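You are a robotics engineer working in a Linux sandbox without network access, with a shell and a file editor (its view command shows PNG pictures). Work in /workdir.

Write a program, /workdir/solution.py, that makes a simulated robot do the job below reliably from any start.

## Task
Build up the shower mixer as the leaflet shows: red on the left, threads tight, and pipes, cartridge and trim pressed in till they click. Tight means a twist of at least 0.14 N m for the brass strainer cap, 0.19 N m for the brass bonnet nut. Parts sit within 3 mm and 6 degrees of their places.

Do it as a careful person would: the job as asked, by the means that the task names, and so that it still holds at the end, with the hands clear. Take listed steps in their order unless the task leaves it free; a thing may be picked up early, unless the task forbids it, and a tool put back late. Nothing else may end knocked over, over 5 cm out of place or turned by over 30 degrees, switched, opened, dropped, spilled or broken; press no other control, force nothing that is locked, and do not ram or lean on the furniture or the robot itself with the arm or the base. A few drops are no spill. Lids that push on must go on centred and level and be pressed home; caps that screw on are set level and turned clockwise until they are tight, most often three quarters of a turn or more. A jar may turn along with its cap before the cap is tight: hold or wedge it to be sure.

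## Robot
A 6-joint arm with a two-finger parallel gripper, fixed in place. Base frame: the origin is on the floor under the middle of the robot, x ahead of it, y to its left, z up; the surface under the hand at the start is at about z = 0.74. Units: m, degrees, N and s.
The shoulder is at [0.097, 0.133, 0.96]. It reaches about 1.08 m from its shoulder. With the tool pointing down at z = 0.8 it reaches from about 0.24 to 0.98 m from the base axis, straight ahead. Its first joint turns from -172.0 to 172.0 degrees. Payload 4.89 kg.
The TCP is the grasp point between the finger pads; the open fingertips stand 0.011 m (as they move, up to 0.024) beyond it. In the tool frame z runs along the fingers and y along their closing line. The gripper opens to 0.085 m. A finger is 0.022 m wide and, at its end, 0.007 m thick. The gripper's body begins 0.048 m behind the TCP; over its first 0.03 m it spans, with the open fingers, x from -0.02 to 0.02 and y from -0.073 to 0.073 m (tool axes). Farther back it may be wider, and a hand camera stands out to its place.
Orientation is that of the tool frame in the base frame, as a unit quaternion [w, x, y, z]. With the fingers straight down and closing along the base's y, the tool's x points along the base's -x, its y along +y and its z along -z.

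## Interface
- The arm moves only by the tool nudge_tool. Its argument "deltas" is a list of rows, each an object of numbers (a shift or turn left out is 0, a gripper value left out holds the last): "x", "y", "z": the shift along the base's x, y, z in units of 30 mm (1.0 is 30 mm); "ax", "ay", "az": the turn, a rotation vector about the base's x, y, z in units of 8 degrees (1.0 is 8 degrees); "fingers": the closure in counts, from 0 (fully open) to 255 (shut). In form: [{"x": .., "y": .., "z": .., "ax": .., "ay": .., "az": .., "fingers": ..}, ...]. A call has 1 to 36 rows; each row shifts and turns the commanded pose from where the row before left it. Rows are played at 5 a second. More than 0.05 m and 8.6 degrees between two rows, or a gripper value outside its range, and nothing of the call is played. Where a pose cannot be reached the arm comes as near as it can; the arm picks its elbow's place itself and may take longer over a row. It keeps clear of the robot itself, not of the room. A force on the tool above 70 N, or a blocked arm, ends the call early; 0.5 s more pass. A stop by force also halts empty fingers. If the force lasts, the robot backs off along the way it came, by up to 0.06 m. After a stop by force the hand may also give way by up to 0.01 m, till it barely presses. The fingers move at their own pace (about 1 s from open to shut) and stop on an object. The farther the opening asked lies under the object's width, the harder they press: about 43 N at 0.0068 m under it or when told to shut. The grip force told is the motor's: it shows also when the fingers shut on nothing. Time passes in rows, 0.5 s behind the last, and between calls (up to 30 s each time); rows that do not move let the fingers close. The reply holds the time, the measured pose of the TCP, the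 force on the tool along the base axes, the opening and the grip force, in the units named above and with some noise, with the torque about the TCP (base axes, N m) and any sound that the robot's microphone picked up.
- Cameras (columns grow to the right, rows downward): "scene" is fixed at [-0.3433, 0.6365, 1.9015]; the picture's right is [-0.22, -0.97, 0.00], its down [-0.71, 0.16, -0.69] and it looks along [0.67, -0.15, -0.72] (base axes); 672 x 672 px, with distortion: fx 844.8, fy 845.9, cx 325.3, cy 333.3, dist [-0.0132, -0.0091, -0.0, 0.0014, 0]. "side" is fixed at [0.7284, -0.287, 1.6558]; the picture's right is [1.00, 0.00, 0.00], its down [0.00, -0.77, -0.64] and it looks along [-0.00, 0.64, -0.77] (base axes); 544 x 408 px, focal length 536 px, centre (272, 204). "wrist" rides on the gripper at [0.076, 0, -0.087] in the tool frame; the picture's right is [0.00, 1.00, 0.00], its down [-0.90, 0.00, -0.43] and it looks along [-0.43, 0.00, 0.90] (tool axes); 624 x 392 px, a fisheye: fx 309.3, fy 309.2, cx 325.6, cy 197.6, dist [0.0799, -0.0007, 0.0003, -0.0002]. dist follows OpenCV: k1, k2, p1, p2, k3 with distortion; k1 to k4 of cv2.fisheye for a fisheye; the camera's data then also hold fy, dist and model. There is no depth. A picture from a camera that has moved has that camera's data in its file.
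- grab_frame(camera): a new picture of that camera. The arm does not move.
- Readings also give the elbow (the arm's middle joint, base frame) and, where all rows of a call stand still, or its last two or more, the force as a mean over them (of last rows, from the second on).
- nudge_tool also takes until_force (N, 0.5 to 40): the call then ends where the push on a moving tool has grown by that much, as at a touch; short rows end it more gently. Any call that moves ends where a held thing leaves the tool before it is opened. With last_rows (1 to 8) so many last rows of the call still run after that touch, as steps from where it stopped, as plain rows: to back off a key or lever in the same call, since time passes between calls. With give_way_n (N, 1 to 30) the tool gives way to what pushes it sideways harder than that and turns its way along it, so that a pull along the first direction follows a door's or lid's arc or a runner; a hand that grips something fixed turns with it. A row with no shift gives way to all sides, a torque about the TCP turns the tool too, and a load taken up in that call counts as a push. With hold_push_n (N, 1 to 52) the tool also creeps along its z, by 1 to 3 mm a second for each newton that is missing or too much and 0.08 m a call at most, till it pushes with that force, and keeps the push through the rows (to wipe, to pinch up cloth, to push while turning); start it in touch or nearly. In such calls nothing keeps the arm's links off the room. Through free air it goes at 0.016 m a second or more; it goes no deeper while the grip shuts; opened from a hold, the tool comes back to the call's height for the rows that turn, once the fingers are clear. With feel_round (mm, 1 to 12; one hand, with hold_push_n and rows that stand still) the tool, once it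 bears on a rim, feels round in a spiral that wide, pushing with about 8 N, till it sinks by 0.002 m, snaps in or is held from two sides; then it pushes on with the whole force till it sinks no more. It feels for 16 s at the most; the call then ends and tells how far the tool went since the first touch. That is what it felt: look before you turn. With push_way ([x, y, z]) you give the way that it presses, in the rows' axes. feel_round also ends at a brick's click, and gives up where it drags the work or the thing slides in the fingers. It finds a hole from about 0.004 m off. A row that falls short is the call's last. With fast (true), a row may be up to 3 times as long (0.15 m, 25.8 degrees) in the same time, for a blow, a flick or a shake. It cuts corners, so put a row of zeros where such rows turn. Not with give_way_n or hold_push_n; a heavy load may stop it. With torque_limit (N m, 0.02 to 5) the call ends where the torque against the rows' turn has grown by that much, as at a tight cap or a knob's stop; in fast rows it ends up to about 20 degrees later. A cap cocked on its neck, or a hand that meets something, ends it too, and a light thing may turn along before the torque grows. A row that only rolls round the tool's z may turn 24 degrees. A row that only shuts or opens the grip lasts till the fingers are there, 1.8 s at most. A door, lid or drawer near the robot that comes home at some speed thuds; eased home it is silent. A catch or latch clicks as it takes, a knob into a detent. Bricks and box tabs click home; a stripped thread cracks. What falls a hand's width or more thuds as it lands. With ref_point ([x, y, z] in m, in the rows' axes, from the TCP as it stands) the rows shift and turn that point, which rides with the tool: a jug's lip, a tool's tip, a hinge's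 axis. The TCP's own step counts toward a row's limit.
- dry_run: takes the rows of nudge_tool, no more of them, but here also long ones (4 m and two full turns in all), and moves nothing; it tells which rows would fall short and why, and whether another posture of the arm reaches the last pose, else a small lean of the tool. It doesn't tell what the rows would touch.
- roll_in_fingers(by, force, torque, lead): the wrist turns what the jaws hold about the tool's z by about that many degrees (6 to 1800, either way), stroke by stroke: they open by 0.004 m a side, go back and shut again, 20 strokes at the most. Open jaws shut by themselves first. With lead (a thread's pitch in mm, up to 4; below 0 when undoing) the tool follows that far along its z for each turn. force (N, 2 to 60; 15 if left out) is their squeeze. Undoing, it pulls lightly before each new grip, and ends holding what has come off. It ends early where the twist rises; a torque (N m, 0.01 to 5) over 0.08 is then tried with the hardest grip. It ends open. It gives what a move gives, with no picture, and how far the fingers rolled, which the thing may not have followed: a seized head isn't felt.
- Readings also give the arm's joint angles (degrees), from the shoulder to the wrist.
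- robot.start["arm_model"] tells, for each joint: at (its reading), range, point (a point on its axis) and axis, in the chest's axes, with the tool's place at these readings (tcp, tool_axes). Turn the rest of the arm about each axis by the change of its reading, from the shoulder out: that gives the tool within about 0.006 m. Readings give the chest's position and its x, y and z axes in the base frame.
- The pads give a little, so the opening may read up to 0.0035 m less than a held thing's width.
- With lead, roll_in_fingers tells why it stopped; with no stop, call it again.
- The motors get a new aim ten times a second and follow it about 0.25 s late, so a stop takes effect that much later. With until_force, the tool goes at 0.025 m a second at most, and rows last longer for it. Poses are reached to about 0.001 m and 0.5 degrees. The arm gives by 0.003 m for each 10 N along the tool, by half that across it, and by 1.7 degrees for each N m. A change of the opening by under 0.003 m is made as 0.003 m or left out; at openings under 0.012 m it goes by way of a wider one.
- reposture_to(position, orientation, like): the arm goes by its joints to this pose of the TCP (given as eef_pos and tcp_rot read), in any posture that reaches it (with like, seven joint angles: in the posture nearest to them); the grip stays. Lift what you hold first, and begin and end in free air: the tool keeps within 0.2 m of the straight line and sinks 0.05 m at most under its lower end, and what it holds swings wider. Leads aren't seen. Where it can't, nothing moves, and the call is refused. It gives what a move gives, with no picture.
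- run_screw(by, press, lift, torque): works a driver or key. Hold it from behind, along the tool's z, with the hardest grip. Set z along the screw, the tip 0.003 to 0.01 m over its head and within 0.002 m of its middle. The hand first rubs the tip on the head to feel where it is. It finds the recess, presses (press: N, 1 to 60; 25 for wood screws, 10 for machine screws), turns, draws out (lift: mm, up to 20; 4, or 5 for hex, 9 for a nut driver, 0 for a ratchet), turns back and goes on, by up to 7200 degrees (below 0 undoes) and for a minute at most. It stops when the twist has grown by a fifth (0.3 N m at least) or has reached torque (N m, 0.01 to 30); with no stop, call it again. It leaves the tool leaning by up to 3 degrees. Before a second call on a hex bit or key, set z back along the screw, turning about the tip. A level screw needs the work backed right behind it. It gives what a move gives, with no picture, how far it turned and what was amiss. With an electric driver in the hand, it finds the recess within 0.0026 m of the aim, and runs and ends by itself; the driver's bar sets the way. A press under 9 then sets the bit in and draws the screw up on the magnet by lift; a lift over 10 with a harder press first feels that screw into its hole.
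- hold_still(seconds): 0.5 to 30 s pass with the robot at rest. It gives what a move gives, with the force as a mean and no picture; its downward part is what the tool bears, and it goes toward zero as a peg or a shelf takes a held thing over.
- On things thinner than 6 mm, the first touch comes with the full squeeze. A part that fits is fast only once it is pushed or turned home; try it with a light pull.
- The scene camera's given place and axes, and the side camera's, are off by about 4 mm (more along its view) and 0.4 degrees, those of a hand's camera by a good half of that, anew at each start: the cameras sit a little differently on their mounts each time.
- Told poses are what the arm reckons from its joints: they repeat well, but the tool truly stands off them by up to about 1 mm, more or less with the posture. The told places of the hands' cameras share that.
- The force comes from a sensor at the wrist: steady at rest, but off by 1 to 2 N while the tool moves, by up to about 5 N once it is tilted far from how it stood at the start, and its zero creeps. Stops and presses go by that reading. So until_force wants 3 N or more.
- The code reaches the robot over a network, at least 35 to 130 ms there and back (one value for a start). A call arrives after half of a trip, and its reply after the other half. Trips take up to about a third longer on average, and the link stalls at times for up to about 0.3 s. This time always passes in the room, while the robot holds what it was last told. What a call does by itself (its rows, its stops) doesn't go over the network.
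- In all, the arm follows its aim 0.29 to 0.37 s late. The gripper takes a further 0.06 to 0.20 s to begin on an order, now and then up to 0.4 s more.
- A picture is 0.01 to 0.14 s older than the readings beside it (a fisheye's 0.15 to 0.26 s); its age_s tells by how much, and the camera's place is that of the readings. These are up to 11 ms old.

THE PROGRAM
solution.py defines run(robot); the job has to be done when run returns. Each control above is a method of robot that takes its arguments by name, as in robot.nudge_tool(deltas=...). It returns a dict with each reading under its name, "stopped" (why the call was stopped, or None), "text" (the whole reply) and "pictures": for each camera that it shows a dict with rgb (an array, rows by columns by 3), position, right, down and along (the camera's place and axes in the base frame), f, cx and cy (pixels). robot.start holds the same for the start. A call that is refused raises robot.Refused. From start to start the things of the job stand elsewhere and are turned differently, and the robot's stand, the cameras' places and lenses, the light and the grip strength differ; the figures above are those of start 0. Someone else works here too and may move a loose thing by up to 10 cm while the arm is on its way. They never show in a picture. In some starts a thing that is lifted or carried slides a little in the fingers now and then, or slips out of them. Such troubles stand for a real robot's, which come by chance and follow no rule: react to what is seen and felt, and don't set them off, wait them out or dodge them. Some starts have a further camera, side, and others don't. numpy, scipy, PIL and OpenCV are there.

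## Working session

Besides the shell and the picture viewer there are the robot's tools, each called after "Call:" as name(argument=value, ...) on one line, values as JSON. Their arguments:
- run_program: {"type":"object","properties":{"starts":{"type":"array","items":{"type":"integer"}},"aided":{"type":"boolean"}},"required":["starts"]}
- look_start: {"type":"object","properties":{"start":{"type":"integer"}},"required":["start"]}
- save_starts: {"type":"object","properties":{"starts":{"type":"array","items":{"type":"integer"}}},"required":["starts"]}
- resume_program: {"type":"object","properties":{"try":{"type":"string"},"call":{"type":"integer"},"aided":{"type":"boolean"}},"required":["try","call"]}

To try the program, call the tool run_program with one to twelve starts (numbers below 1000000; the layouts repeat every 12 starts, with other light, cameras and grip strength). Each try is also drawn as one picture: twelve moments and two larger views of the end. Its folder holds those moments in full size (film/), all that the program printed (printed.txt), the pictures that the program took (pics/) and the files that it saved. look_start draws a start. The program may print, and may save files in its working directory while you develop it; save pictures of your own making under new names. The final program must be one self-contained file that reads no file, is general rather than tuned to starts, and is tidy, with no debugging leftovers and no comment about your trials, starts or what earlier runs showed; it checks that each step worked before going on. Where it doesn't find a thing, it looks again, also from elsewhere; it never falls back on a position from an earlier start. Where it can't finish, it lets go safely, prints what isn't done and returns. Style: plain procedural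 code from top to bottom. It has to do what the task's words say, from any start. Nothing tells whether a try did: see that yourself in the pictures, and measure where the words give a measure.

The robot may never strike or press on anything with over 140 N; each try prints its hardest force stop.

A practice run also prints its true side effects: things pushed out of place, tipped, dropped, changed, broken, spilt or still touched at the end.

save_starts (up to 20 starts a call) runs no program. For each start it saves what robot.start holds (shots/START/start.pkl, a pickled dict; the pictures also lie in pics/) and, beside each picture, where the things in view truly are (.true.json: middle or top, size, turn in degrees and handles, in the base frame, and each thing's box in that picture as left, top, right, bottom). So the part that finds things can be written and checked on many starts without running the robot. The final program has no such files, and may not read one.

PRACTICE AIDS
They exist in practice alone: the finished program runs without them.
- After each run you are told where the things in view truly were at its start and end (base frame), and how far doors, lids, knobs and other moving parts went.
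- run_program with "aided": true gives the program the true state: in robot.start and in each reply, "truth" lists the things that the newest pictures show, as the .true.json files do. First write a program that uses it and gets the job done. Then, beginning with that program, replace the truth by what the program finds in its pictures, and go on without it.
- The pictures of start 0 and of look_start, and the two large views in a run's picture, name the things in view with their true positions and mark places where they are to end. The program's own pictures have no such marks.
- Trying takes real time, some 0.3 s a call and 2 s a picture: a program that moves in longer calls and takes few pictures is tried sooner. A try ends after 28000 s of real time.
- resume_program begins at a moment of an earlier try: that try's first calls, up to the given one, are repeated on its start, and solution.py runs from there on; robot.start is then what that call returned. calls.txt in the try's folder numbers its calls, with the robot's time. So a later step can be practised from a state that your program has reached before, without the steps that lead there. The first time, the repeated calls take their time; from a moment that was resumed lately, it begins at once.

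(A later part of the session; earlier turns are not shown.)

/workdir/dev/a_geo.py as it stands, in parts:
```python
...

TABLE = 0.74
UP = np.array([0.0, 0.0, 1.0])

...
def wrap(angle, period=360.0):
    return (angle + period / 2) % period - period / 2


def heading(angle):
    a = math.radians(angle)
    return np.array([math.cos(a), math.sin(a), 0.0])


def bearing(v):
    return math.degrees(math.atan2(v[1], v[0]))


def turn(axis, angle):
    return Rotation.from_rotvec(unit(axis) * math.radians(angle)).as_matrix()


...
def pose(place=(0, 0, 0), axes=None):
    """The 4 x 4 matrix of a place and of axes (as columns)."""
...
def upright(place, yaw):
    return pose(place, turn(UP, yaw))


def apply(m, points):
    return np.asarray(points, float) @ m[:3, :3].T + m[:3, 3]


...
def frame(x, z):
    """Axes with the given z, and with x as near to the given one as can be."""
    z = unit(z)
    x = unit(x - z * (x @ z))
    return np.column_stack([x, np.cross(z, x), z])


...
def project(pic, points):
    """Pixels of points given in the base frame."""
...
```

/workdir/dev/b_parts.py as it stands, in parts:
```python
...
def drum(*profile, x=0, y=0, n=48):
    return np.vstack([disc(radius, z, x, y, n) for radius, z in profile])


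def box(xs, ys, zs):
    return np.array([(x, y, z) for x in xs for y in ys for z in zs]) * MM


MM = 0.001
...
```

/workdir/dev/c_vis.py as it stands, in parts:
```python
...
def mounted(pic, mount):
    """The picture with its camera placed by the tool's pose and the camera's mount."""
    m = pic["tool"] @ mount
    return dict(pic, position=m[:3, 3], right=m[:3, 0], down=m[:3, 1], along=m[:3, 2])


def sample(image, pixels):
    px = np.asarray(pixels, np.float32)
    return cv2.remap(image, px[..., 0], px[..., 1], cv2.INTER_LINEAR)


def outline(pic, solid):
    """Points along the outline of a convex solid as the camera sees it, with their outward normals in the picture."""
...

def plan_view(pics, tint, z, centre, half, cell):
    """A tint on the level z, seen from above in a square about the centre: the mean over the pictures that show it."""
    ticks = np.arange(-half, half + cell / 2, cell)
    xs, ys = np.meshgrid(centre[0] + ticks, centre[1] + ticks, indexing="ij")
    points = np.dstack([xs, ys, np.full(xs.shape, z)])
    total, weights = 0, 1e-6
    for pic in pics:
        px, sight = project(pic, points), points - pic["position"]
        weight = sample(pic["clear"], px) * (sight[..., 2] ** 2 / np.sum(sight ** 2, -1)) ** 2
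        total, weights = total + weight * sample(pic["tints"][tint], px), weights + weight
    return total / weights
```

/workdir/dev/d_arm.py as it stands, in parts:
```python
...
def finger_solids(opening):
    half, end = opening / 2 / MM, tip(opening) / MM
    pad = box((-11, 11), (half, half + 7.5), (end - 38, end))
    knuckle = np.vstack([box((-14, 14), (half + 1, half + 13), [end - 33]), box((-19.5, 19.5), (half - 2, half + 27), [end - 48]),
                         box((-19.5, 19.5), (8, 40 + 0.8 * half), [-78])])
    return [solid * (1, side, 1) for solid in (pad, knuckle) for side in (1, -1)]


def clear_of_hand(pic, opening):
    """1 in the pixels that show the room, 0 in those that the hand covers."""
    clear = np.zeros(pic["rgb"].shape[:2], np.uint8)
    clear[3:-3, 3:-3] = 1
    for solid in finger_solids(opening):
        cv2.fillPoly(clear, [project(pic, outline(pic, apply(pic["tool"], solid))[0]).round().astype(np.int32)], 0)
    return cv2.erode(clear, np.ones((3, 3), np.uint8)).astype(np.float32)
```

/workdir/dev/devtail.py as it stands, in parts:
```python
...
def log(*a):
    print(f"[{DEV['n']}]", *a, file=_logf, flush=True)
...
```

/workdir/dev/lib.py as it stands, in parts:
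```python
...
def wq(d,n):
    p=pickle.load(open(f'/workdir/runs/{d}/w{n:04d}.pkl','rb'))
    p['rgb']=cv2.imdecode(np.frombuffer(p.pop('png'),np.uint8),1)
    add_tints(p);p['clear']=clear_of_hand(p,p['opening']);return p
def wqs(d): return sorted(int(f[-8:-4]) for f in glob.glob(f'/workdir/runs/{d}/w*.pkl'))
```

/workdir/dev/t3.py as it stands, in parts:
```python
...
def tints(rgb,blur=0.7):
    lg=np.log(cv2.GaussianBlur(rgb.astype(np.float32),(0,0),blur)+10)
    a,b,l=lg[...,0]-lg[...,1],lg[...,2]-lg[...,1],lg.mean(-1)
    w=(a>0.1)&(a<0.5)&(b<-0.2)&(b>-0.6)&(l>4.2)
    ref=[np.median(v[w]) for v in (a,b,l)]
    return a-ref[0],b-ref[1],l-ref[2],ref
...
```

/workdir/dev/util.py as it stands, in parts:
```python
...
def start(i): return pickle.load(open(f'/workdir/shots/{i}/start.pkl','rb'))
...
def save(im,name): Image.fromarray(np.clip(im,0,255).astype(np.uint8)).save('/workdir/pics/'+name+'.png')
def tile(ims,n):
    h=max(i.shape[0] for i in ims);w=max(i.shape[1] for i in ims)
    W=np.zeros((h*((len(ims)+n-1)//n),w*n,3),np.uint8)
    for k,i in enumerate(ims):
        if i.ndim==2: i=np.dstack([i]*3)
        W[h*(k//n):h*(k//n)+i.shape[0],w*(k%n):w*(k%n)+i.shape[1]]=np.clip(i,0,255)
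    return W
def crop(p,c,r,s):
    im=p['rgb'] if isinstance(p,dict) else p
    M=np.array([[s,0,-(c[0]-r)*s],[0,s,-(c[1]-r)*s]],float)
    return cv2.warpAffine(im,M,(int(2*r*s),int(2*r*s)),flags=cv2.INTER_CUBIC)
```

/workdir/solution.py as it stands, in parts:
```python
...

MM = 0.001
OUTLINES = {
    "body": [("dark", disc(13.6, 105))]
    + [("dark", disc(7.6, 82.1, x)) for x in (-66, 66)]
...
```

View /workdir/pics/a.png

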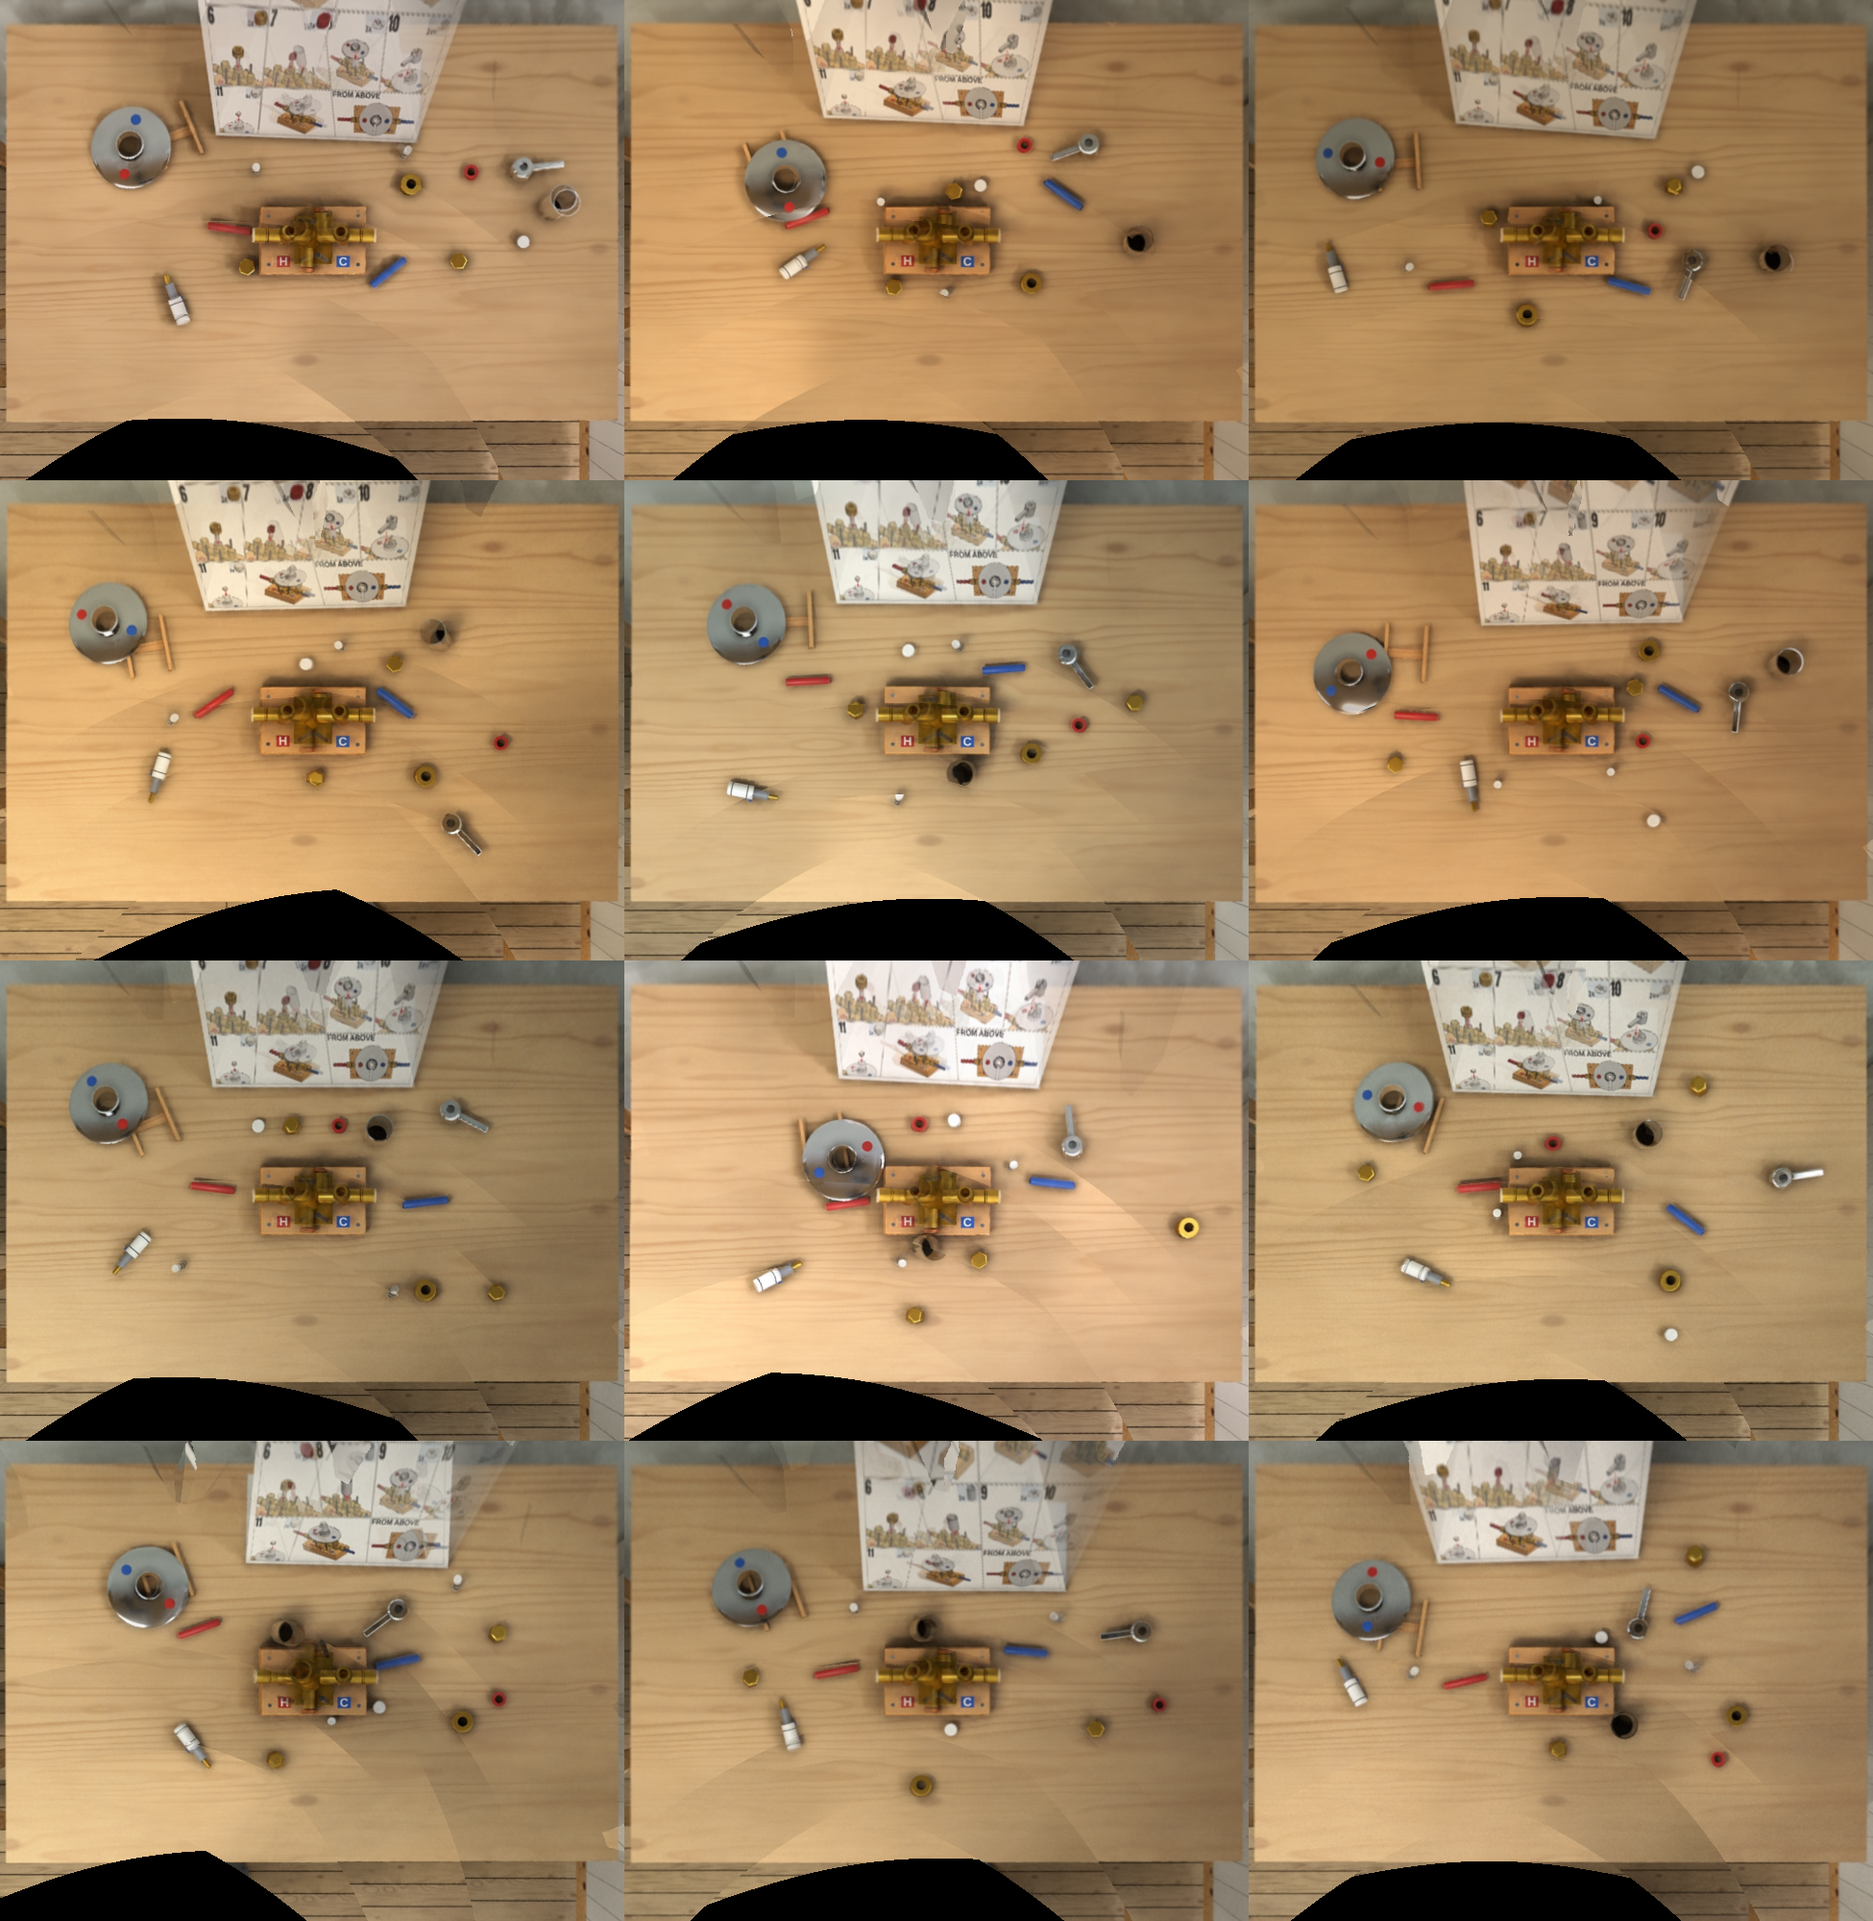

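```bash
cd /workdir/dev; cat >> lib.py <<'EOF'
import re
def body_of(d):
    for l in open(f'/workdir/runs/{d}/log.txt'):
        if ' body ' in l:
            v=[float(x) for x in re.findall(r'-?\d+\.?\d*',l.split('body')[1])]
            return upright(v[:3],v[3])
HEIGHT = {"strainer": 40, "cap": 26, "nut": 18, "ring": 12, "sleeve": 60, "plate": 20, "lever": 30, "button": 16, "red pipe": 90, "blue pipe": 90, "cartridge": 106}
def true_poses(name,tr):
    out = []
    for o in tr:
        if o["name"].endswith(name.split()[-1]) and (" " not in name or o["name"].startswith(name.split()[0])):
            R = turn(UP, o["yaw"])
            if name == "lever": R = turn(UP, o["yaw"] - 90)
            if name == "cartridge": R = turn(UP, o["yaw"] + 90)
            if o["tilt"] > 60: R = frame(heading(o["yaw"]), heading(o["yaw"] + 90))
            c = np.array([{"lever": 32, "cartridge": 2}.get(name, 0), 0, HEIGHT[name] / 2]) * MM
            T = pose(np.array(o["centre"]) - R @ c, R)
            if o["tilt"] < 3 and T[2, 3] < 0.742: T[2, 3] = TABLE
            out.append(T)
    return out
def all_truth(P):
    seen={}
    for p in P:
        for o in p['truth'] or []: seen[(o['name'],tuple(np.round(o['centre'],2)))]=o
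    return list(seen.values())
EOF
cat > t11.py <<'EOF'
from lib import *
import sys
ims=[]
for n in range(12,24):
    d=f'013_start{n}';P=[wq(d,k) for k in wqs(d)[4:16]];tr=all_truth(P)
    for name in sys.argv[1:]:
        T=true_poses(name,tr)[0];c=apply(T,(0.02 if name=='lever' else 0,0,0.03))
        Q=sorted([p for p in P if sample(p['clear'],project(p,c)[None,None])[0,0]>0.5],key=lambda p:np.linalg.norm(p['position']-c))
        for p in (Q+Q+Q)[:3]: ims.append(crop(p,project(p,c),50,1.6))
save(tile(ims,12),'a')
print([ (o['name'],o['size']) for o in tr])
EOF
python t11.py sleeve lever
```

```text
[('inlet strainer', [0.015, 0.015, 0.04]), ('inlet strainer', [0.015, 0.015, 0.04]), ('red limit ring', [0.03, 0.03, 0.012]), ('chrome sleeve', [0.05, 0.05, 0.06]), ('red supply pipe', [0.015, 0.015, 0.09]), ('brass strainer cap', [0.033, 0.035, 0.026]), ('blue supply pipe', [0.015, 0.015, 0.09]), ('brass strainer cap', [0.033, 0.035, 0.026]), ('valve cartridge', [0.027, 0.031, 0.106]), ('brass bonnet nut', [0.044, 0.044, 0.018]), ('chrome trim plate', [0.17, 0.17, 0.02]), ('shower lever', [0.042, 0.106, 0.03]), ('white lever button', [0.026, 0.026, 0.016]), ('trim plate rest', [0.09, 0.12, 0.012]), ('leaflet', [0.42, 0.193, 0.265])]
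```

View /workdir/pics/a.png

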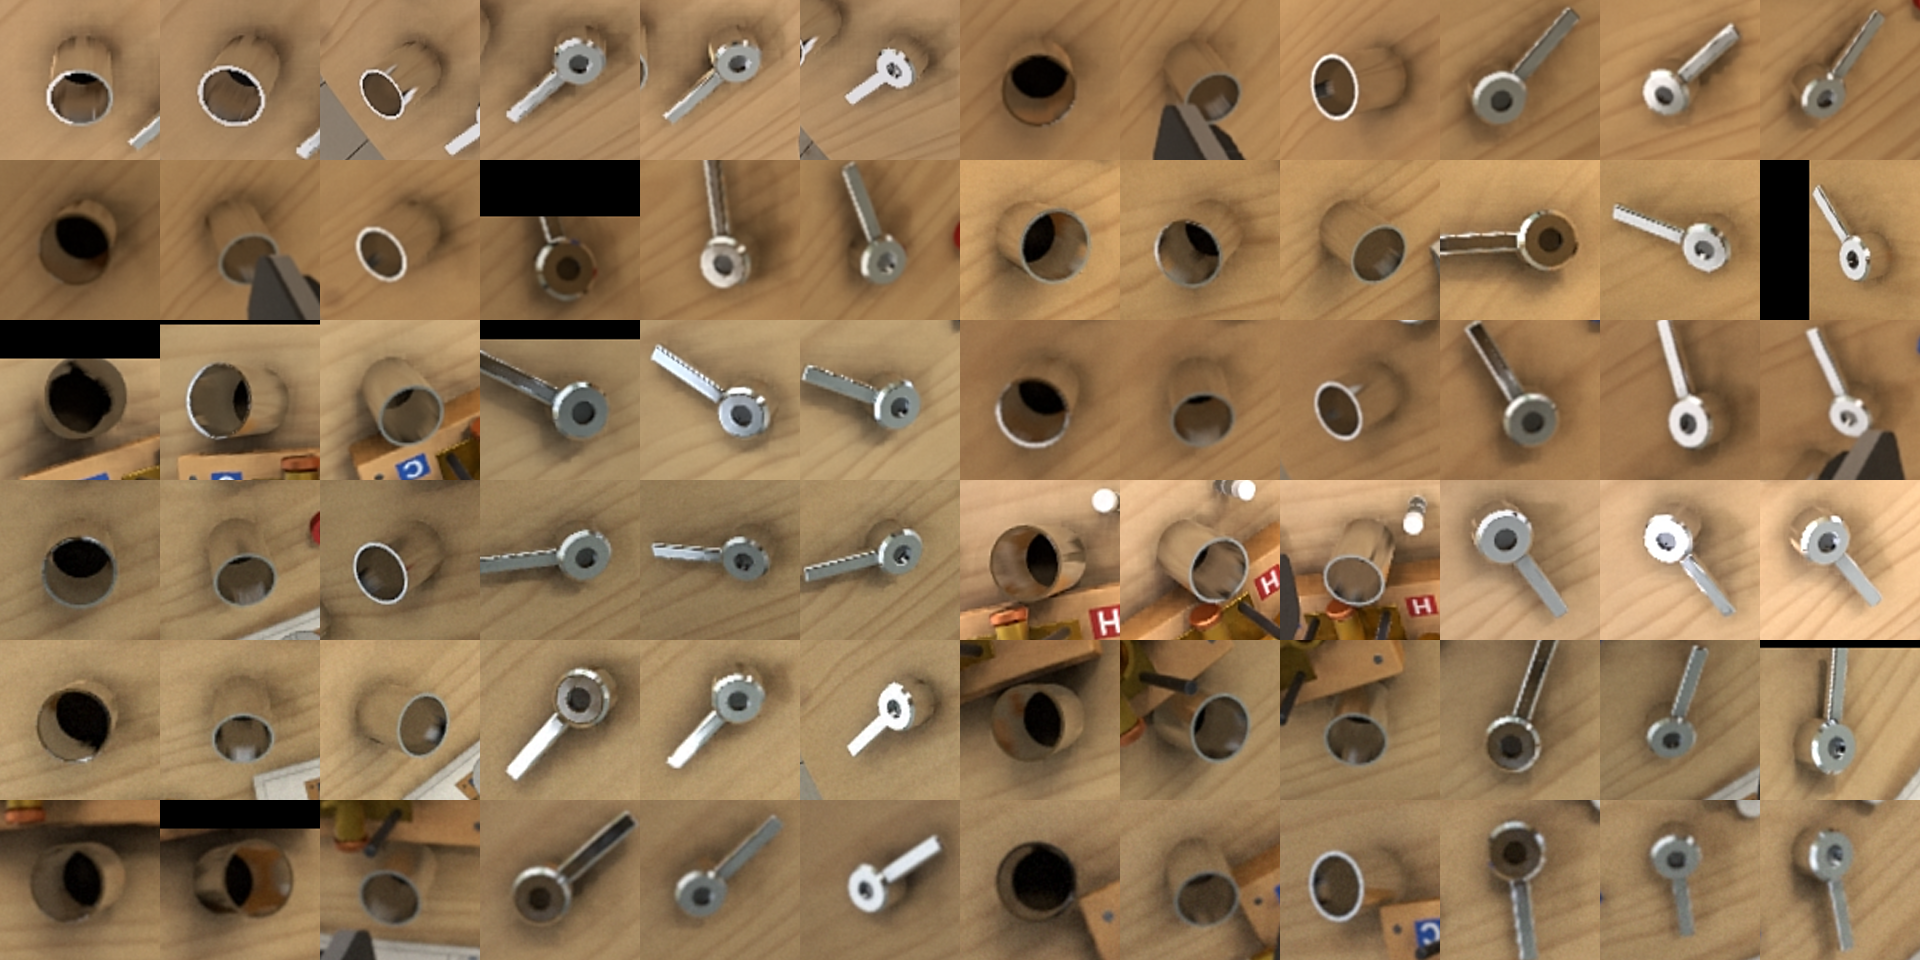

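```bash
cd /workdir/dev; cat > t12.py <<'EOF'
from lib import *
import sys
ims=[]
for n in (12,17,20):
    d=f'013_start{n}';P=[wq(d,k) for k in wqs(d)[4:16]];tr=all_truth(P)
    for name,z in (('strainer',40),('cap',26),('nut',18),('ring',12),('button',16),('lever',30),('sleeve',60),('cartridge',0),('plate',5)):
        T=true_poses(name,tr)[0];c=apply(T,(0,0,z*MM if z else 0.05))
        r=0.1 if name=='plate' else 0.06 if name in('cartridge','lever') else 0.035
        g=np.linspace(-r,r,200);xs,ys=np.meshgrid(g,-g);pts=np.dstack([c[0]+xs,c[1]+ys,c[2]+0*xs])
        tot=0;W=1e-9
        for p in P:
            px=project(p,pts);s=pts-p['position'];w=sample(p['clear'],px)*(s[...,2]**2/np.sum(s**2,-1))**2
            tot=tot+w[...,None]*sample(p['smooth'],px);W=W+w
        ims.append(tot/W[...,None])
save(tile(ims,9),'a')
for n in range(12,24):
    d=f'013_start{n}';P=[wq(d,k) for k in wqs(d)[4:]];tr=all_truth(P);B=body_of(d)
    for o in tr:
        if o['name']=='leaflet': print(n,len(tr),apply(np.linalg.inv(B),o['centre']).round(3),round(wrap(o['yaw']-bearing(B[:3,0])),1),o['foot_top_z'])
EOF
python t12.py; python - <<'EOF'
import sys; sys.path.insert(0,'/workdir/dev')
from lib import *
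save(tile([cv2.resize(start(i)['pictures']['scene']['rgb'],(480,480),interpolation=cv2.INTER_AREA) for i in (0,2,7,9)],4),'b')
EOF
```

```text
12 15 [0.011 0.313 0.133] -1.9 [0.74, 1.005]
13 15 [-0.025  0.348  0.133] -2.2 [0.74, 1.005]
14 15 [-0.004  0.329  0.133] -4.9 [0.74, 1.005]
15 15 [-0.017  0.334  0.133] 0.9 [0.74, 1.005]
16 15 [-0.001  0.345  0.133] -0.1 [0.74, 1.005]
17 15 [0.04  0.301 0.133] 1.2 [0.74, 1.005]
18 15 [-0.001  0.339  0.133] 0.0 [0.74, 1.005]
19 15 [0.01  0.347 0.133] -3.2 [0.74, 1.005]
20 15 [-0.015  0.324  0.133] -2.1 [0.74, 1.005]
21 15 [0.074 0.343 0.133] -0.9 [0.74, 1.005]
22 15 [0.057 0.288 0.133] 0.1 [0.74, 1.005]
23 15 [-0.052  0.352  0.133] 1.9 [0.74, 1.005]
```

View /workdir/pics/a.png

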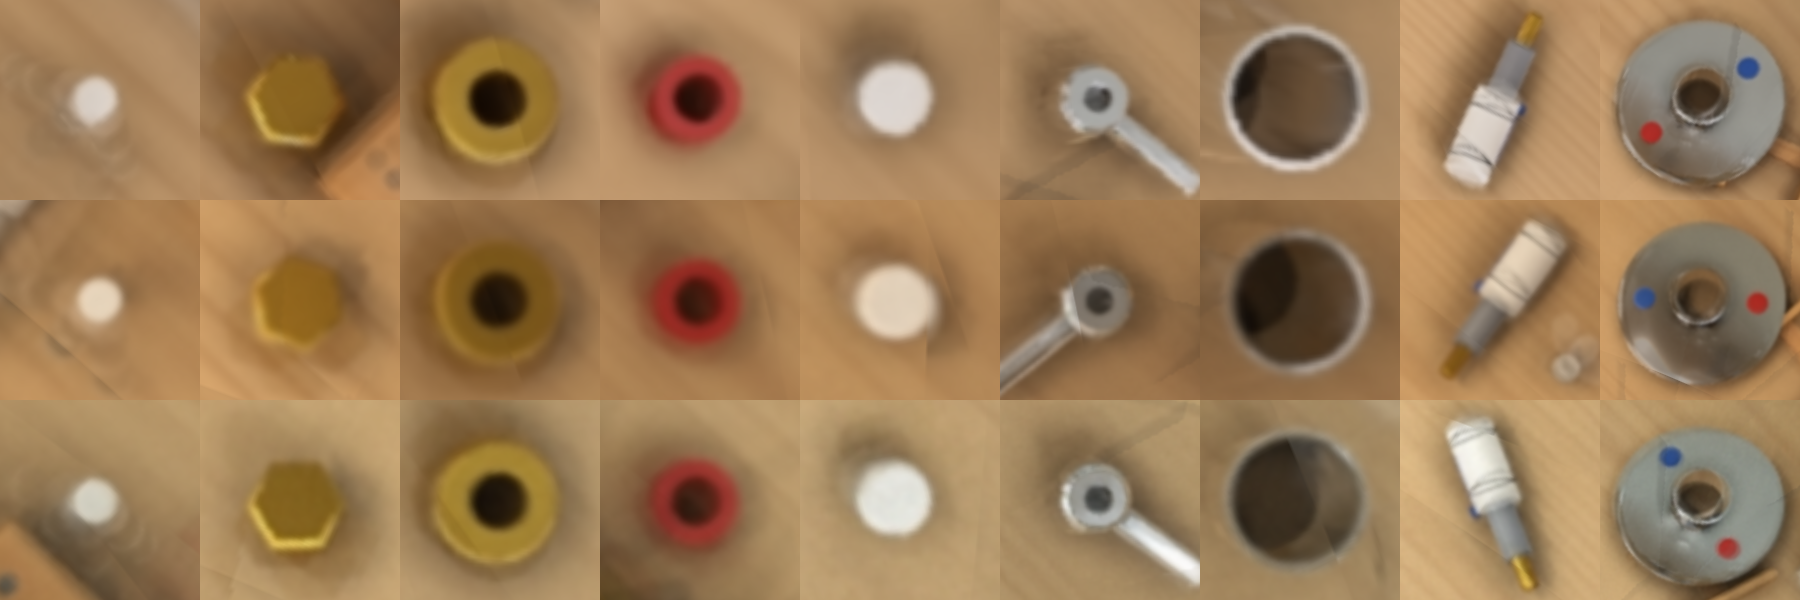

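View /workdir/pics/b.png

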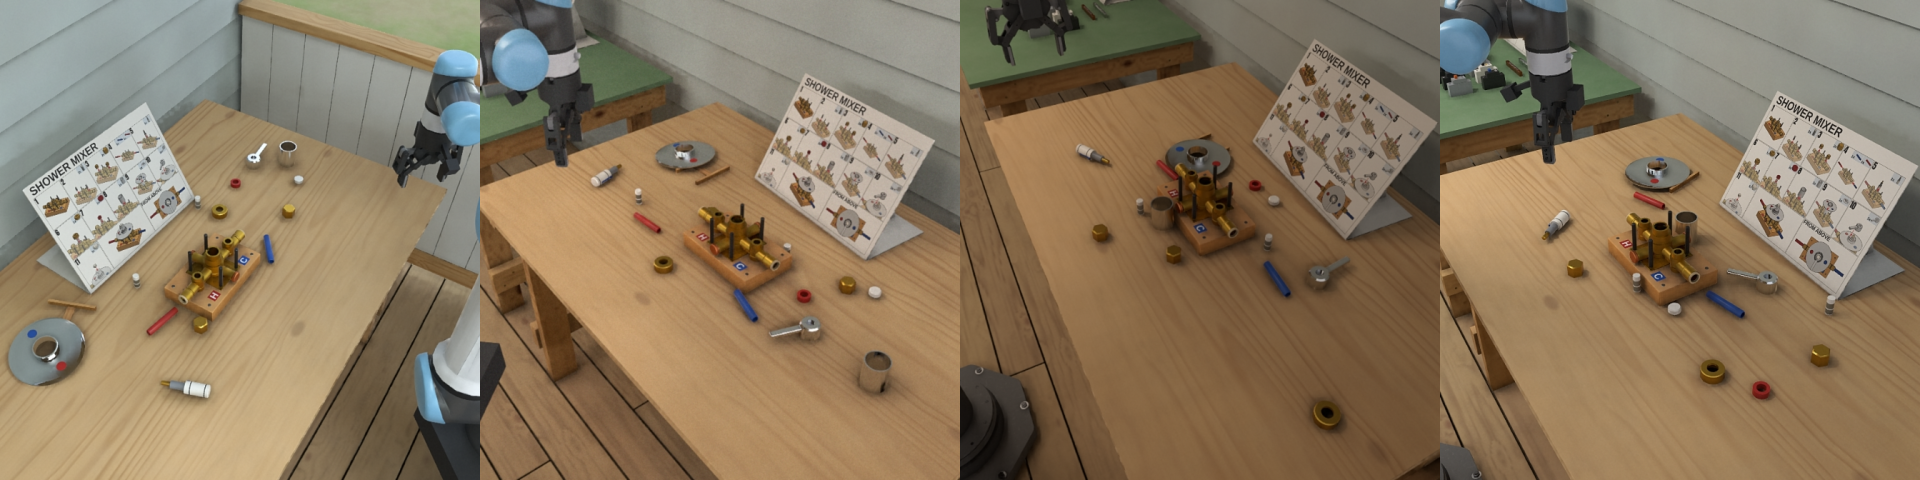

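```bash
cd /workdir/dev; cat > t13.py <<'EOF'
from lib import *
BODY=[box((-110,110),(-65,65),(0,38.4)),
 lying(drum((13,-128),(13,128),n=16),56.3)] if 0 else None
def rod(r,a,b,z,axis): 
    d=drum((r,a),(r,b),n=16); return (d[:,[2,0,1]] if axis=='x' else d[:,[0,2,1]])+(0,0,z*MM)
S=[box((-110,110),(-70,70),(0,38.4)),box((-42,42),(-52,52),(38.4,43)),rod(13.5,-128,128,56.3,'x'),rod(14,-72,72,56.3,'y'),drum((23,40),(23,88),n=16),drum((18.5,88),(18.5,105),n=16)]+[drum((13,56),(13,82),x=x,n=16) for x in(-66,66)]
d='013_start15';B=body_of(d);P=[wq(d,k) for k in wqs(d)];M=P[5]['mount']
ims=[]
for p in P[:2]:
    p=mounted(p,M);im=cv2.resize(p['rgb'],None,fx=1.5,fy=1.5,interpolation=cv2.INTER_CUBIC)
    for s in S:
        for u in project(p,outline(p,apply(B,s))[0]): cv2.circle(im,tuple(int(round(v)) for v in (u+.5)*1.5-.5),1,(0,255,0),-1)
    ims.append(im)
for p in (P[6],P[8]):
    c=project(p,apply(B,(0,0,0.05)));r=117;s_=4;im=crop(p,c,r,s_)
    for s in S:
        for u in project(p,outline(p,apply(B,s))[0]): cv2.circle(im,tuple(int(round(v)) for v in (u-c+r)*s_),1,(0,255,0),-1)
    ims.append(im[170:758])
save(tile(ims,2),'a')
EOF
python t13.py
```

```text
(no output)
```

View /workdir/pics/a.png

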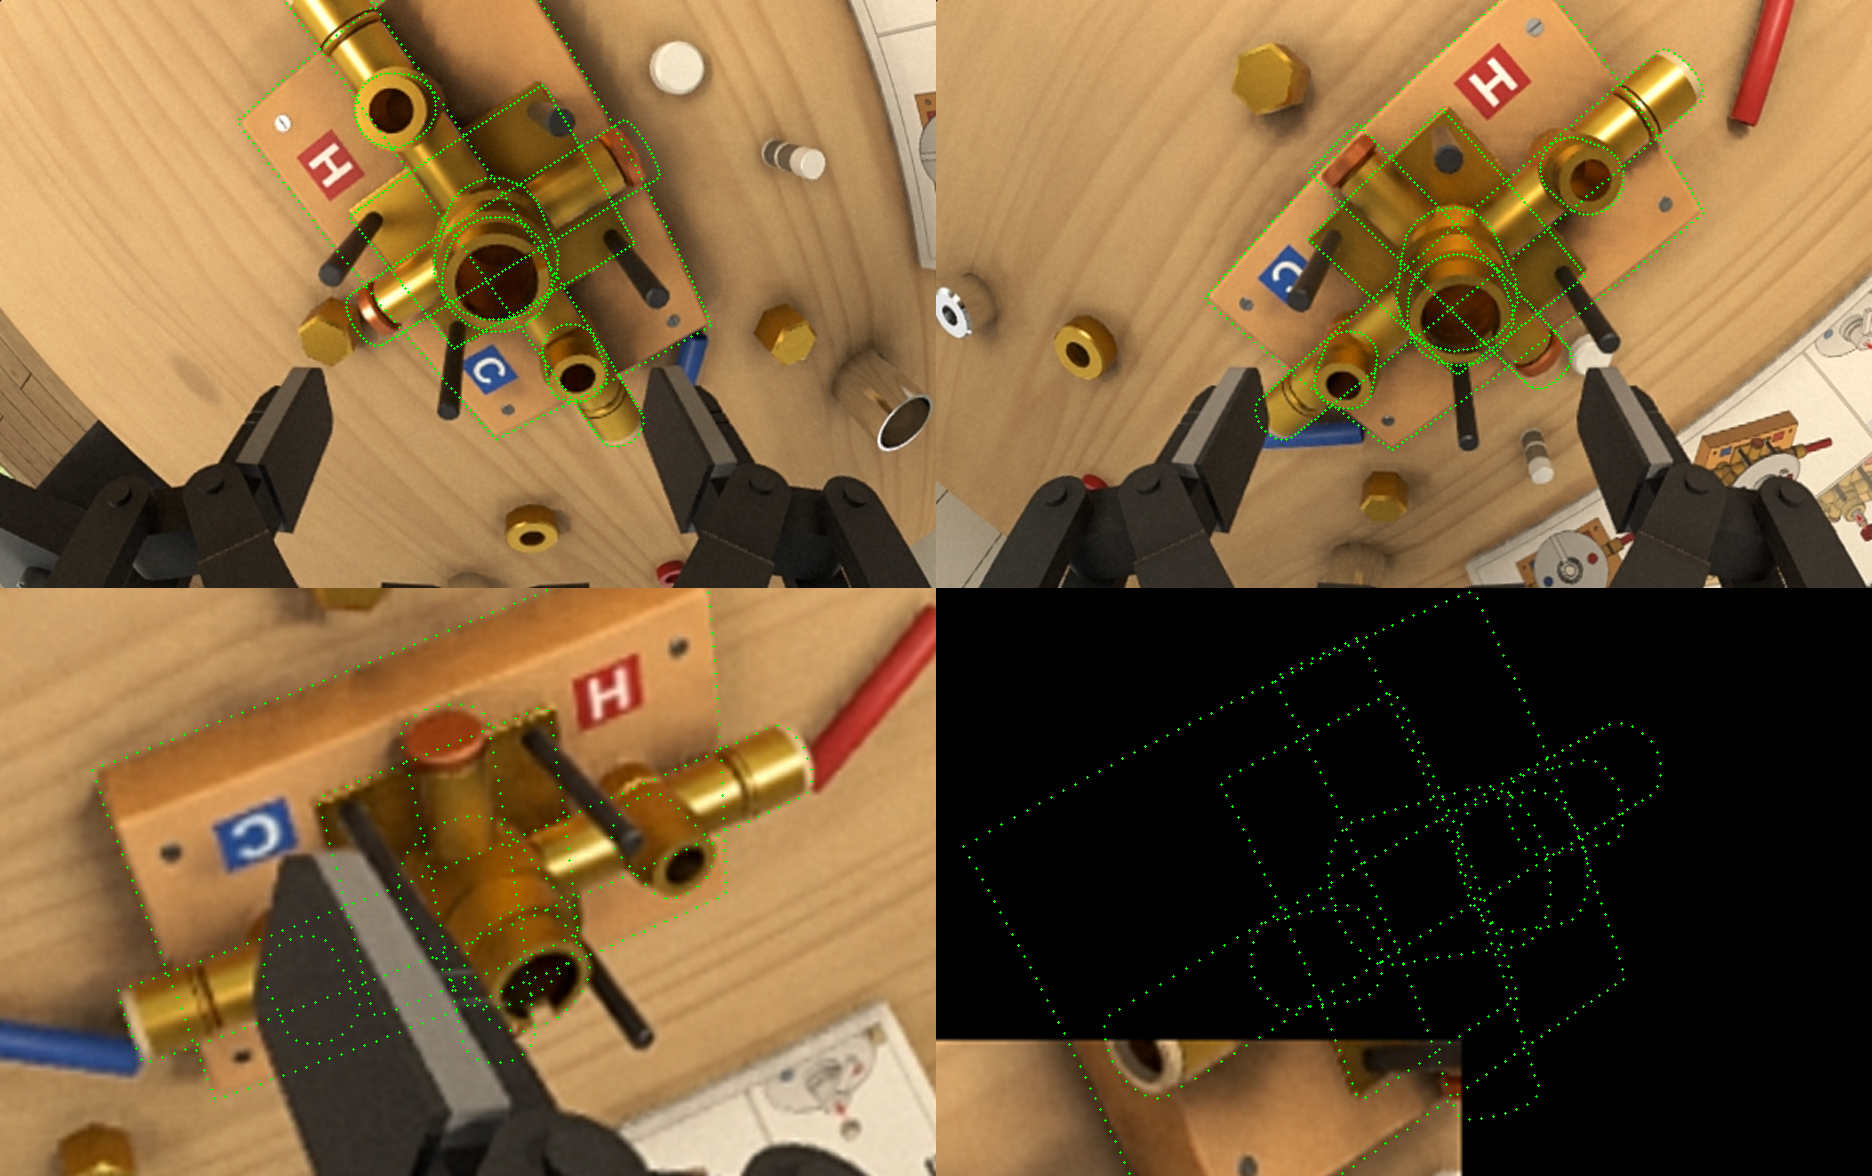

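```bash
cd /workdir/dev; mkdir -p old; cp a_geo.py b_parts.py c_vis.py d_arm.py old/
cat > b_parts.py <<'EOF'


# Shapes: convex solids, each a set of points, measured in millimetres from the middle of the part's foot.
# The body's x points to its cold side and its y to the back.

def disc(radius, z, x=0, y=0, n=48):
    a = np.arange(n) * 2 * math.pi / n
    return np.column_stack([x + radius * np.cos(a), y + radius * np.sin(a), np.full(n, z)]) * MM


def drum(*profile, x=0, y=0, n=48):
    return np.vstack([disc(radius, z, x, y, n) for radius, z in profile])


def box(xs, ys, zs):
    return np.array([(x, y, z) for x in xs for y in ys for z in zs]) * MM


def tube(radius, half_length, yaw):
    return drum((radius, -half_length), (radius, half_length), n=12) @ frame(UP, heading(yaw)).T + INLET_HEIGHT * UP


INLET_HEIGHT = 0.0563
BLOCK = box((-110, 110), (-70, 70), (0, 38.4))
LABELS = [("red", box((-79, -57), (-57, -35), [38.4])), ("blue", box((57, 79), (-57, -35), [38.4]))]
POSTS = [drum((4, 46), (4, 107.1), x=x, y=y, n=24) for x in (-34, 34) for y in (-44, 44)]
CASTING = [tube(13.5, 128, 0), tube(14, 68, 90), box((-42, 42), (-52, 52), (38, 43)),
           drum((23, 40), (23, 88), (18.5, 105), n=12)] + [drum((14, 40), (14, 82), x=x, n=12) for x in (-66, 66)]
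LEAFLET = np.array([(x, y, z) for x in (-210, 210) for y, z in ((0, 0), (141, 265), (193, 0))]) * MM

# What the cameras see of each thing: solids with their tints.
LOOKS = {
    "body": [("brass", tube(12, 126, 0)), ("brass", tube(12, 60, 90))] + LABELS,
    "bores": [("dark", solid) for solid in [disc(13.6, 105), disc(7.6, 82.1, -66), disc(7.6, 82.1, 66)] + POSTS] + LABELS,
    "leaflet": [("grey", box((-210, 210), (0, 12), [8]))],
    "strainer": [("white", drum((7.5, 30), (7.5, 40)))],
    "cap": [("brass", drum((17.4, 0), (17.4, 23.5), (15, 26), n=6) @ turn(UP, 30))],
    "red pipe": [("red", drum((7.5, 0), (7.5, 90)))],
    "blue pipe": [("blue", drum((7.5, 0), (7.5, 90)))],
    "cartridge": [("white", drum((12, 0), (13.4, 1.5), (13.4, 50))), ("grey", drum((8.5, 50), (8.5, 87))),
                  ("brass", drum((4.7, 87), (4.7, 106)))],
    "nut": [("brass", drum((21.7, 0), (21.7, 16.5), (20.2, 18)))],
    "ring": [("red", drum((15, 0), (15, 12)))],
    "sleeve": [("grey", disc(25, 60))],
    "plate": [("grey", disc(85, 2)), ("red", disc(11, 5, -57)), ("blue", disc(11, 5, 57))],
    "lever": [("grey", drum((21, 25), (17.5, 30))), ("grey", box((21, 85), (-5.5, 5.5), (19, 23)))],
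    "button": [("grey", drum((13, 7), (13, 14.5), (11.5, 16)))],
}
HOLES = {"nut": 10, "ring": 8.5, "sleeve": 22.5, "plate": 28, "lever": 8}
LUG = ("blue", box((13, 17.5), (-2.4, 2.4), (45, 50)))

# The room that each part takes up.
BULK = {name: [solid for _, solid in solids] for name, solids in LOOKS.items()}
BULK.update(strainer=[drum((7.5, 0), (7.5, 40))], sleeve=[drum((25, 0), (25, 60))], button=[drum((13, 0), (13, 16))],
            plate=[drum((28, 0), (28, 20)), drum((85, 0), (85, 2), (28, 7))],
            lever=[drum((21, 0), (21, 30)), BULK["lever"][1]])
OUTLINES = LOOKS
EOF
python - <<'EOF'
s=open('/workdir/dev/a_geo.py').read()
s=s.replace("TABLE = 0.74\n","MM = 0.001\nTABLE = 0.74\n")
open('/workdir/dev/a_geo.py','w').write(s)
s=open('/workdir/dev/c_vis.py').read()
i=s.index("def plan_view")
s=s[:i]+'''def without(pic, solids):
    """The picture with the pixels that these solids cover left out."""
    clear = pic["clear"].copy()
    for solid in solids:
        if np.all((solid - pic["position"]) @ pic["along"] > 0.005):
            cv2.fillPoly(clear, [project(pic, outline(pic, solid)[0]).round().astype(np.int32)], 0)
    return dict(pic, clear=cv2.erode(clear, np.ones((3, 3), np.uint8)))


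def new_plan(pics, origin, half_x, half_y, cell=0.002):
    """A map of the surface round the origin, on which the pictures are laid level by level."""
    xs, ys = (np.arange(-round(half / cell), round(half / cell) + 1) * cell for half in (half_x, half_y))
    places = apply(origin, np.dstack(np.meshgrid(xs, ys, [0.0], indexing="ij")))
    return {"pics": pics, "origin": origin, "cell": cell, "places": places, "levels": {}}


def plan_view(plan, tint, height):
    """A tint on a level, seen from above: the mean over the pictures. What lies on that level comes out sharp."""
    level = round(height / 0.004) * 0.004
    if level not in plan["levels"]:
        points, total, weights = plan["places"] + level * UP, 0, 1e-3
        for pic in plan["pics"]:
            px, sight = project(pic, points), points - pic["position"]
            weight = (sample(pic["clear"], px) * (sight[..., 2] ** 2 / np.sum(sight ** 2, -1)) ** 2).astype(np.float32)
            total, weights = total + weight * np.array([sample(t, px) for t in pic["tints"].values()]), weights + weight
        plan["levels"][level] = dict(zip(plan["pics"][0]["tints"], total / weights))
    return plan["levels"][level][tint]


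def stencil(solid, hole, cell):
    """Weights that take the mean inside a solid's footprint, less the mean over a band round it."""
    fine, middle = cell / 3, int((abs(solid[:, :2]).max() + 0.008) / cell) * 3 + 4
    inside = np.zeros((2 * middle + 1,) * 2, np.uint8)
    cv2.fillConvexPoly(inside, cv2.convexHull((solid[:, 1::-1] / fine + middle).round().astype(np.int32)), 1)
    if hole:
        cv2.circle(inside, (middle, middle), round(hole / fine), 0, -1)
    gap = cv2.distanceTransform(1 - inside, cv2.DIST_L2, 5) * fine
    band = (gap > 0.002) & (gap < 0.006)
    weights = (inside / inside.sum() - band / band.sum()).astype(np.float32)
    return 9 * cv2.resize(weights, None, fx=1 / 3, fy=1 / 3, interpolation=cv2.INTER_AREA)


def match(plan, name, stances, count=1, looks=None):
    """The best places on the map for a thing in any of these stances, as pairs of a score (0 to 1) and a pose."""
    best, which = np.full(plan["places"].shape[:2], -1.0), 0
    for k, stance in enumerate(stances):
        scores, standing = [], abs(stance[2, 2]) > 0.9
        for tint, solid in looks or LOOKS[name]:
            solid = apply(stance, solid)
            view = plan_view(plan, tint, solid[:, 2].max() if standing else solid[:, 2].mean())
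            hole = HOLES.get(name, 0) * MM * (standing and not scores)
            scores.append(cv2.filter2D(view, -1, stencil(solid, hole, plan["cell"])))
        score = (np.mean(scores, 0) + np.min(scores, 0)) / 2
        best, which = np.maximum(best, score), np.where(score > best, k, which)
    found = []
    for _ in range(count):
        at = np.unravel_index(best.argmax(), best.shape)
        found.append((best[at], pose(plan["places"][at], plan["origin"][:3, :3]) @ stances[which[at]]))
        best[np.linalg.norm(plan["places"] - plan["places"][at], axis=-1) < 0.014] = -1
    return found
'''
open('/workdir/dev/c_vis.py','w').write(s)
s=open('/workdir/dev/d_arm.py').read()
i=s.index("def clear_of_hand")
s=s[:i]+'''def clear_of_hand(pic, opening):
    clear = np.zeros(pic["rgb"].shape[:2], np.float32)
    clear[3:-3, 3:-3] = 1
    for solid in finger_solids(opening):
        cv2.fillPoly(clear, [project(pic, outline(pic, apply(pic["tool"], solid))[0]).round().astype(np.int32)], 0)
    return cv2.erode(clear, np.ones((3, 3), np.uint8))
'''
open('/workdir/dev/d_arm.py','w').write(s)
EOF
cat > t14.py <<'EOF'
from lib import *
import sys,time
def st(name):
    if 'pipe' in name: return [upright((0,0,0.0075),y)@pose((-0.045,0,0),turn([0,1,0],90)) for y in range(0,180,6)]
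    if name=='cartridge': return [upright((0,0,0.0134),y)@pose((-0.05,0,0),turn([0,1,0],90)) for y in range(0,360,6)]
    return [upright((0,0,0.006*(name=='plate')),y) for y in {'cap':range(0,60,12),'lever':range(0,360,6),'plate':range(0,360,8)}.get(name,[0])]
R={}
for n in range(12,24):
    t0=time.time()
    d=f'013_start{n}';P=[wq(d,k) for k in wqs(d)[4:16]];tr=all_truth(P);B=body_of(d)
    P=[without(p,[apply(B,s) for s in CASTING+POSTS+[l[1] for l in LABELS]]) for p in P]
    plan=new_plan(P,B,0.62,0.36)
    for name in HEIGHT:
        TT=true_poses(name,tr);c=match(plan,name,st(name),4);tp=[];fp=[]
        for s,T in c:
            m=apply(T,(0,0,HEIGHT[name]/2000));e=[np.linalg.norm((m-apply(U,(0,0,HEIGHT[name]/2000)))[:2]) for U in TT]
            if min(e)<0.006: tp.append((round(s,2),round(min(e)*1000,1)))
            elif min(e)>0.05:
                o=min(tr,key=lambda o:np.linalg.norm(np.array(o['centre'])-m)); 
                fp.append((round(s,2),o['name'].split()[-1] if np.linalg.norm(np.array(o['centre'])-m)<0.09 else tuple(apply(np.linalg.inv(B),m)[:2].round(2).tolist())))
        R.setdefault(name,[]).append((tp,fp[:1],len(TT)))
    L=match(plan,'leaflet',[upright((0,0,0),y) for y in range(-12,13,2)])[0]
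    o=[o for o in tr if o['name']=='leaflet'][0];print(n,round(L[0],2),apply(np.linalg.inv(L[1]),o['centre']).round(3),round(wrap(o['yaw']-bearing(L[1][:3,0])),1),round(time.time()-t0,1))
for k,v in R.items():
    print(k,'true',sorted(float(t[0]) for x in v for t in x[0])[:6],'maxerr',max(t[1] for x in v for t in x[0]),'missing',sum(x[2]-len(x[0]) for x in v),'false',sorted([(float(f[0]),f[1]) for x in v for f in x[1]],key=lambda f:-f[0])[:4])
EOF
python t14.py
```

```text
12 0.45 [0.    0.099 0.133] 0.1 9.8
13 0.47 [-0.     0.098  0.133] -0.2 9.3
14 0.44 [-0.001  0.099  0.133] -0.9 10.0
15 0.45 [0.    0.098 0.133] -1.1 8.7
16 0.43 [-0.001  0.099  0.133] -0.1 8.4
17 0.42 [-0.     0.098  0.133] -0.8 8.5
18 0.45 [-0.001  0.099  0.133] 0.0 9.2
19 0.4 [0.    0.099 0.133] -1.2 9.0
20 0.43 [0.001 0.098 0.133] -0.1 8.8
21 0.4 [-0.002  0.099  0.133] 1.1 9.4
22 0.47 [0.001 0.098 0.133] 0.1 9.3
23 0.42 [-0.     0.098  0.133] -0.1 9.9
strainer true [0.65, 0.74, 0.77, 0.77, 0.77, 0.78] maxerr 2.9 missing 0 false [(0.48, 'lever'), (0.43, 'ring'), (0.43, (0.09, 0.24)), (0.43, (0.17, 0.26))]
cap true [0.62, 0.63, 0.64, 0.66, 0.67, 0.67] maxerr 4.6 missing 0 false [(0.33, 'nut'), (0.31, 'nut'), (0.3, 'nut'), (0.27, 'nut')]
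nut true [0.55, 0.62, 0.66, 0.67, 0.7, 0.7] maxerr 4.2 missing 0 false [(0.45, 'cap'), (0.42, 'cap'), (0.42, 'cap'), (0.42, 'cap')]
ring true [0.62, 0.65, 0.66, 0.66, 0.67, 0.68] maxerr 2.4 missing 0 false [(0.27, 'pipe'), (0.25, 'pipe'), (0.25, 'pipe'), (0.25, 'pipe')]
sleeve true [0.2, 0.22, 0.22, 0.24, 0.28, 0.3] maxerr 2.1 missing 0 false [(0.17, 'rest'), (0.17, 'plate'), (0.16, (-0.04, 0.26)), (0.16, (-0.07, 0.3))]
plate true [0.53, 0.54, 0.59, 0.59, 0.6, 0.6] maxerr 2.9 missing 0 false [(0.18, 'pipe'), (0.17, 'pipe')]
lever true [0.36, 0.46, 0.5, 0.53, 0.53, 0.53] maxerr 4.4 missing 0 false [(0.32, (0.07, 0.22)), (0.32, (0.05, 0.23)), (0.32, (0.04, 0.23)), (0.31, (0.03, 0.25))]
button true [0.78, 0.79, 0.8, 0.81, 0.82, 0.83] maxerr 3.0 missing 0 false [(0.59, 'cartridge'), (0.59, 'cartridge'), (0.59, 'cartridge'), (0.59, 'cartridge')]
red pipe true [0.77, 0.8, 0.81, 0.84, 0.85, 0.85] maxerr 2.5 missing 0 false []
blue pipe true [0.75, 0.78, 0.8, 0.8, 0.81, 0.82] maxerr 1.9 missing 0 false []
cartridge true [0.57, 0.59, 0.62, 0.63, 0.63, 0.63] maxerr 3.2 missing 0 false [(0.15, (0.16, 0.25)), (0.15, (0.16, 0.25)), (0.14, (-0.02, 0.22)), (0.14, (-0.05, 0.26))]
```

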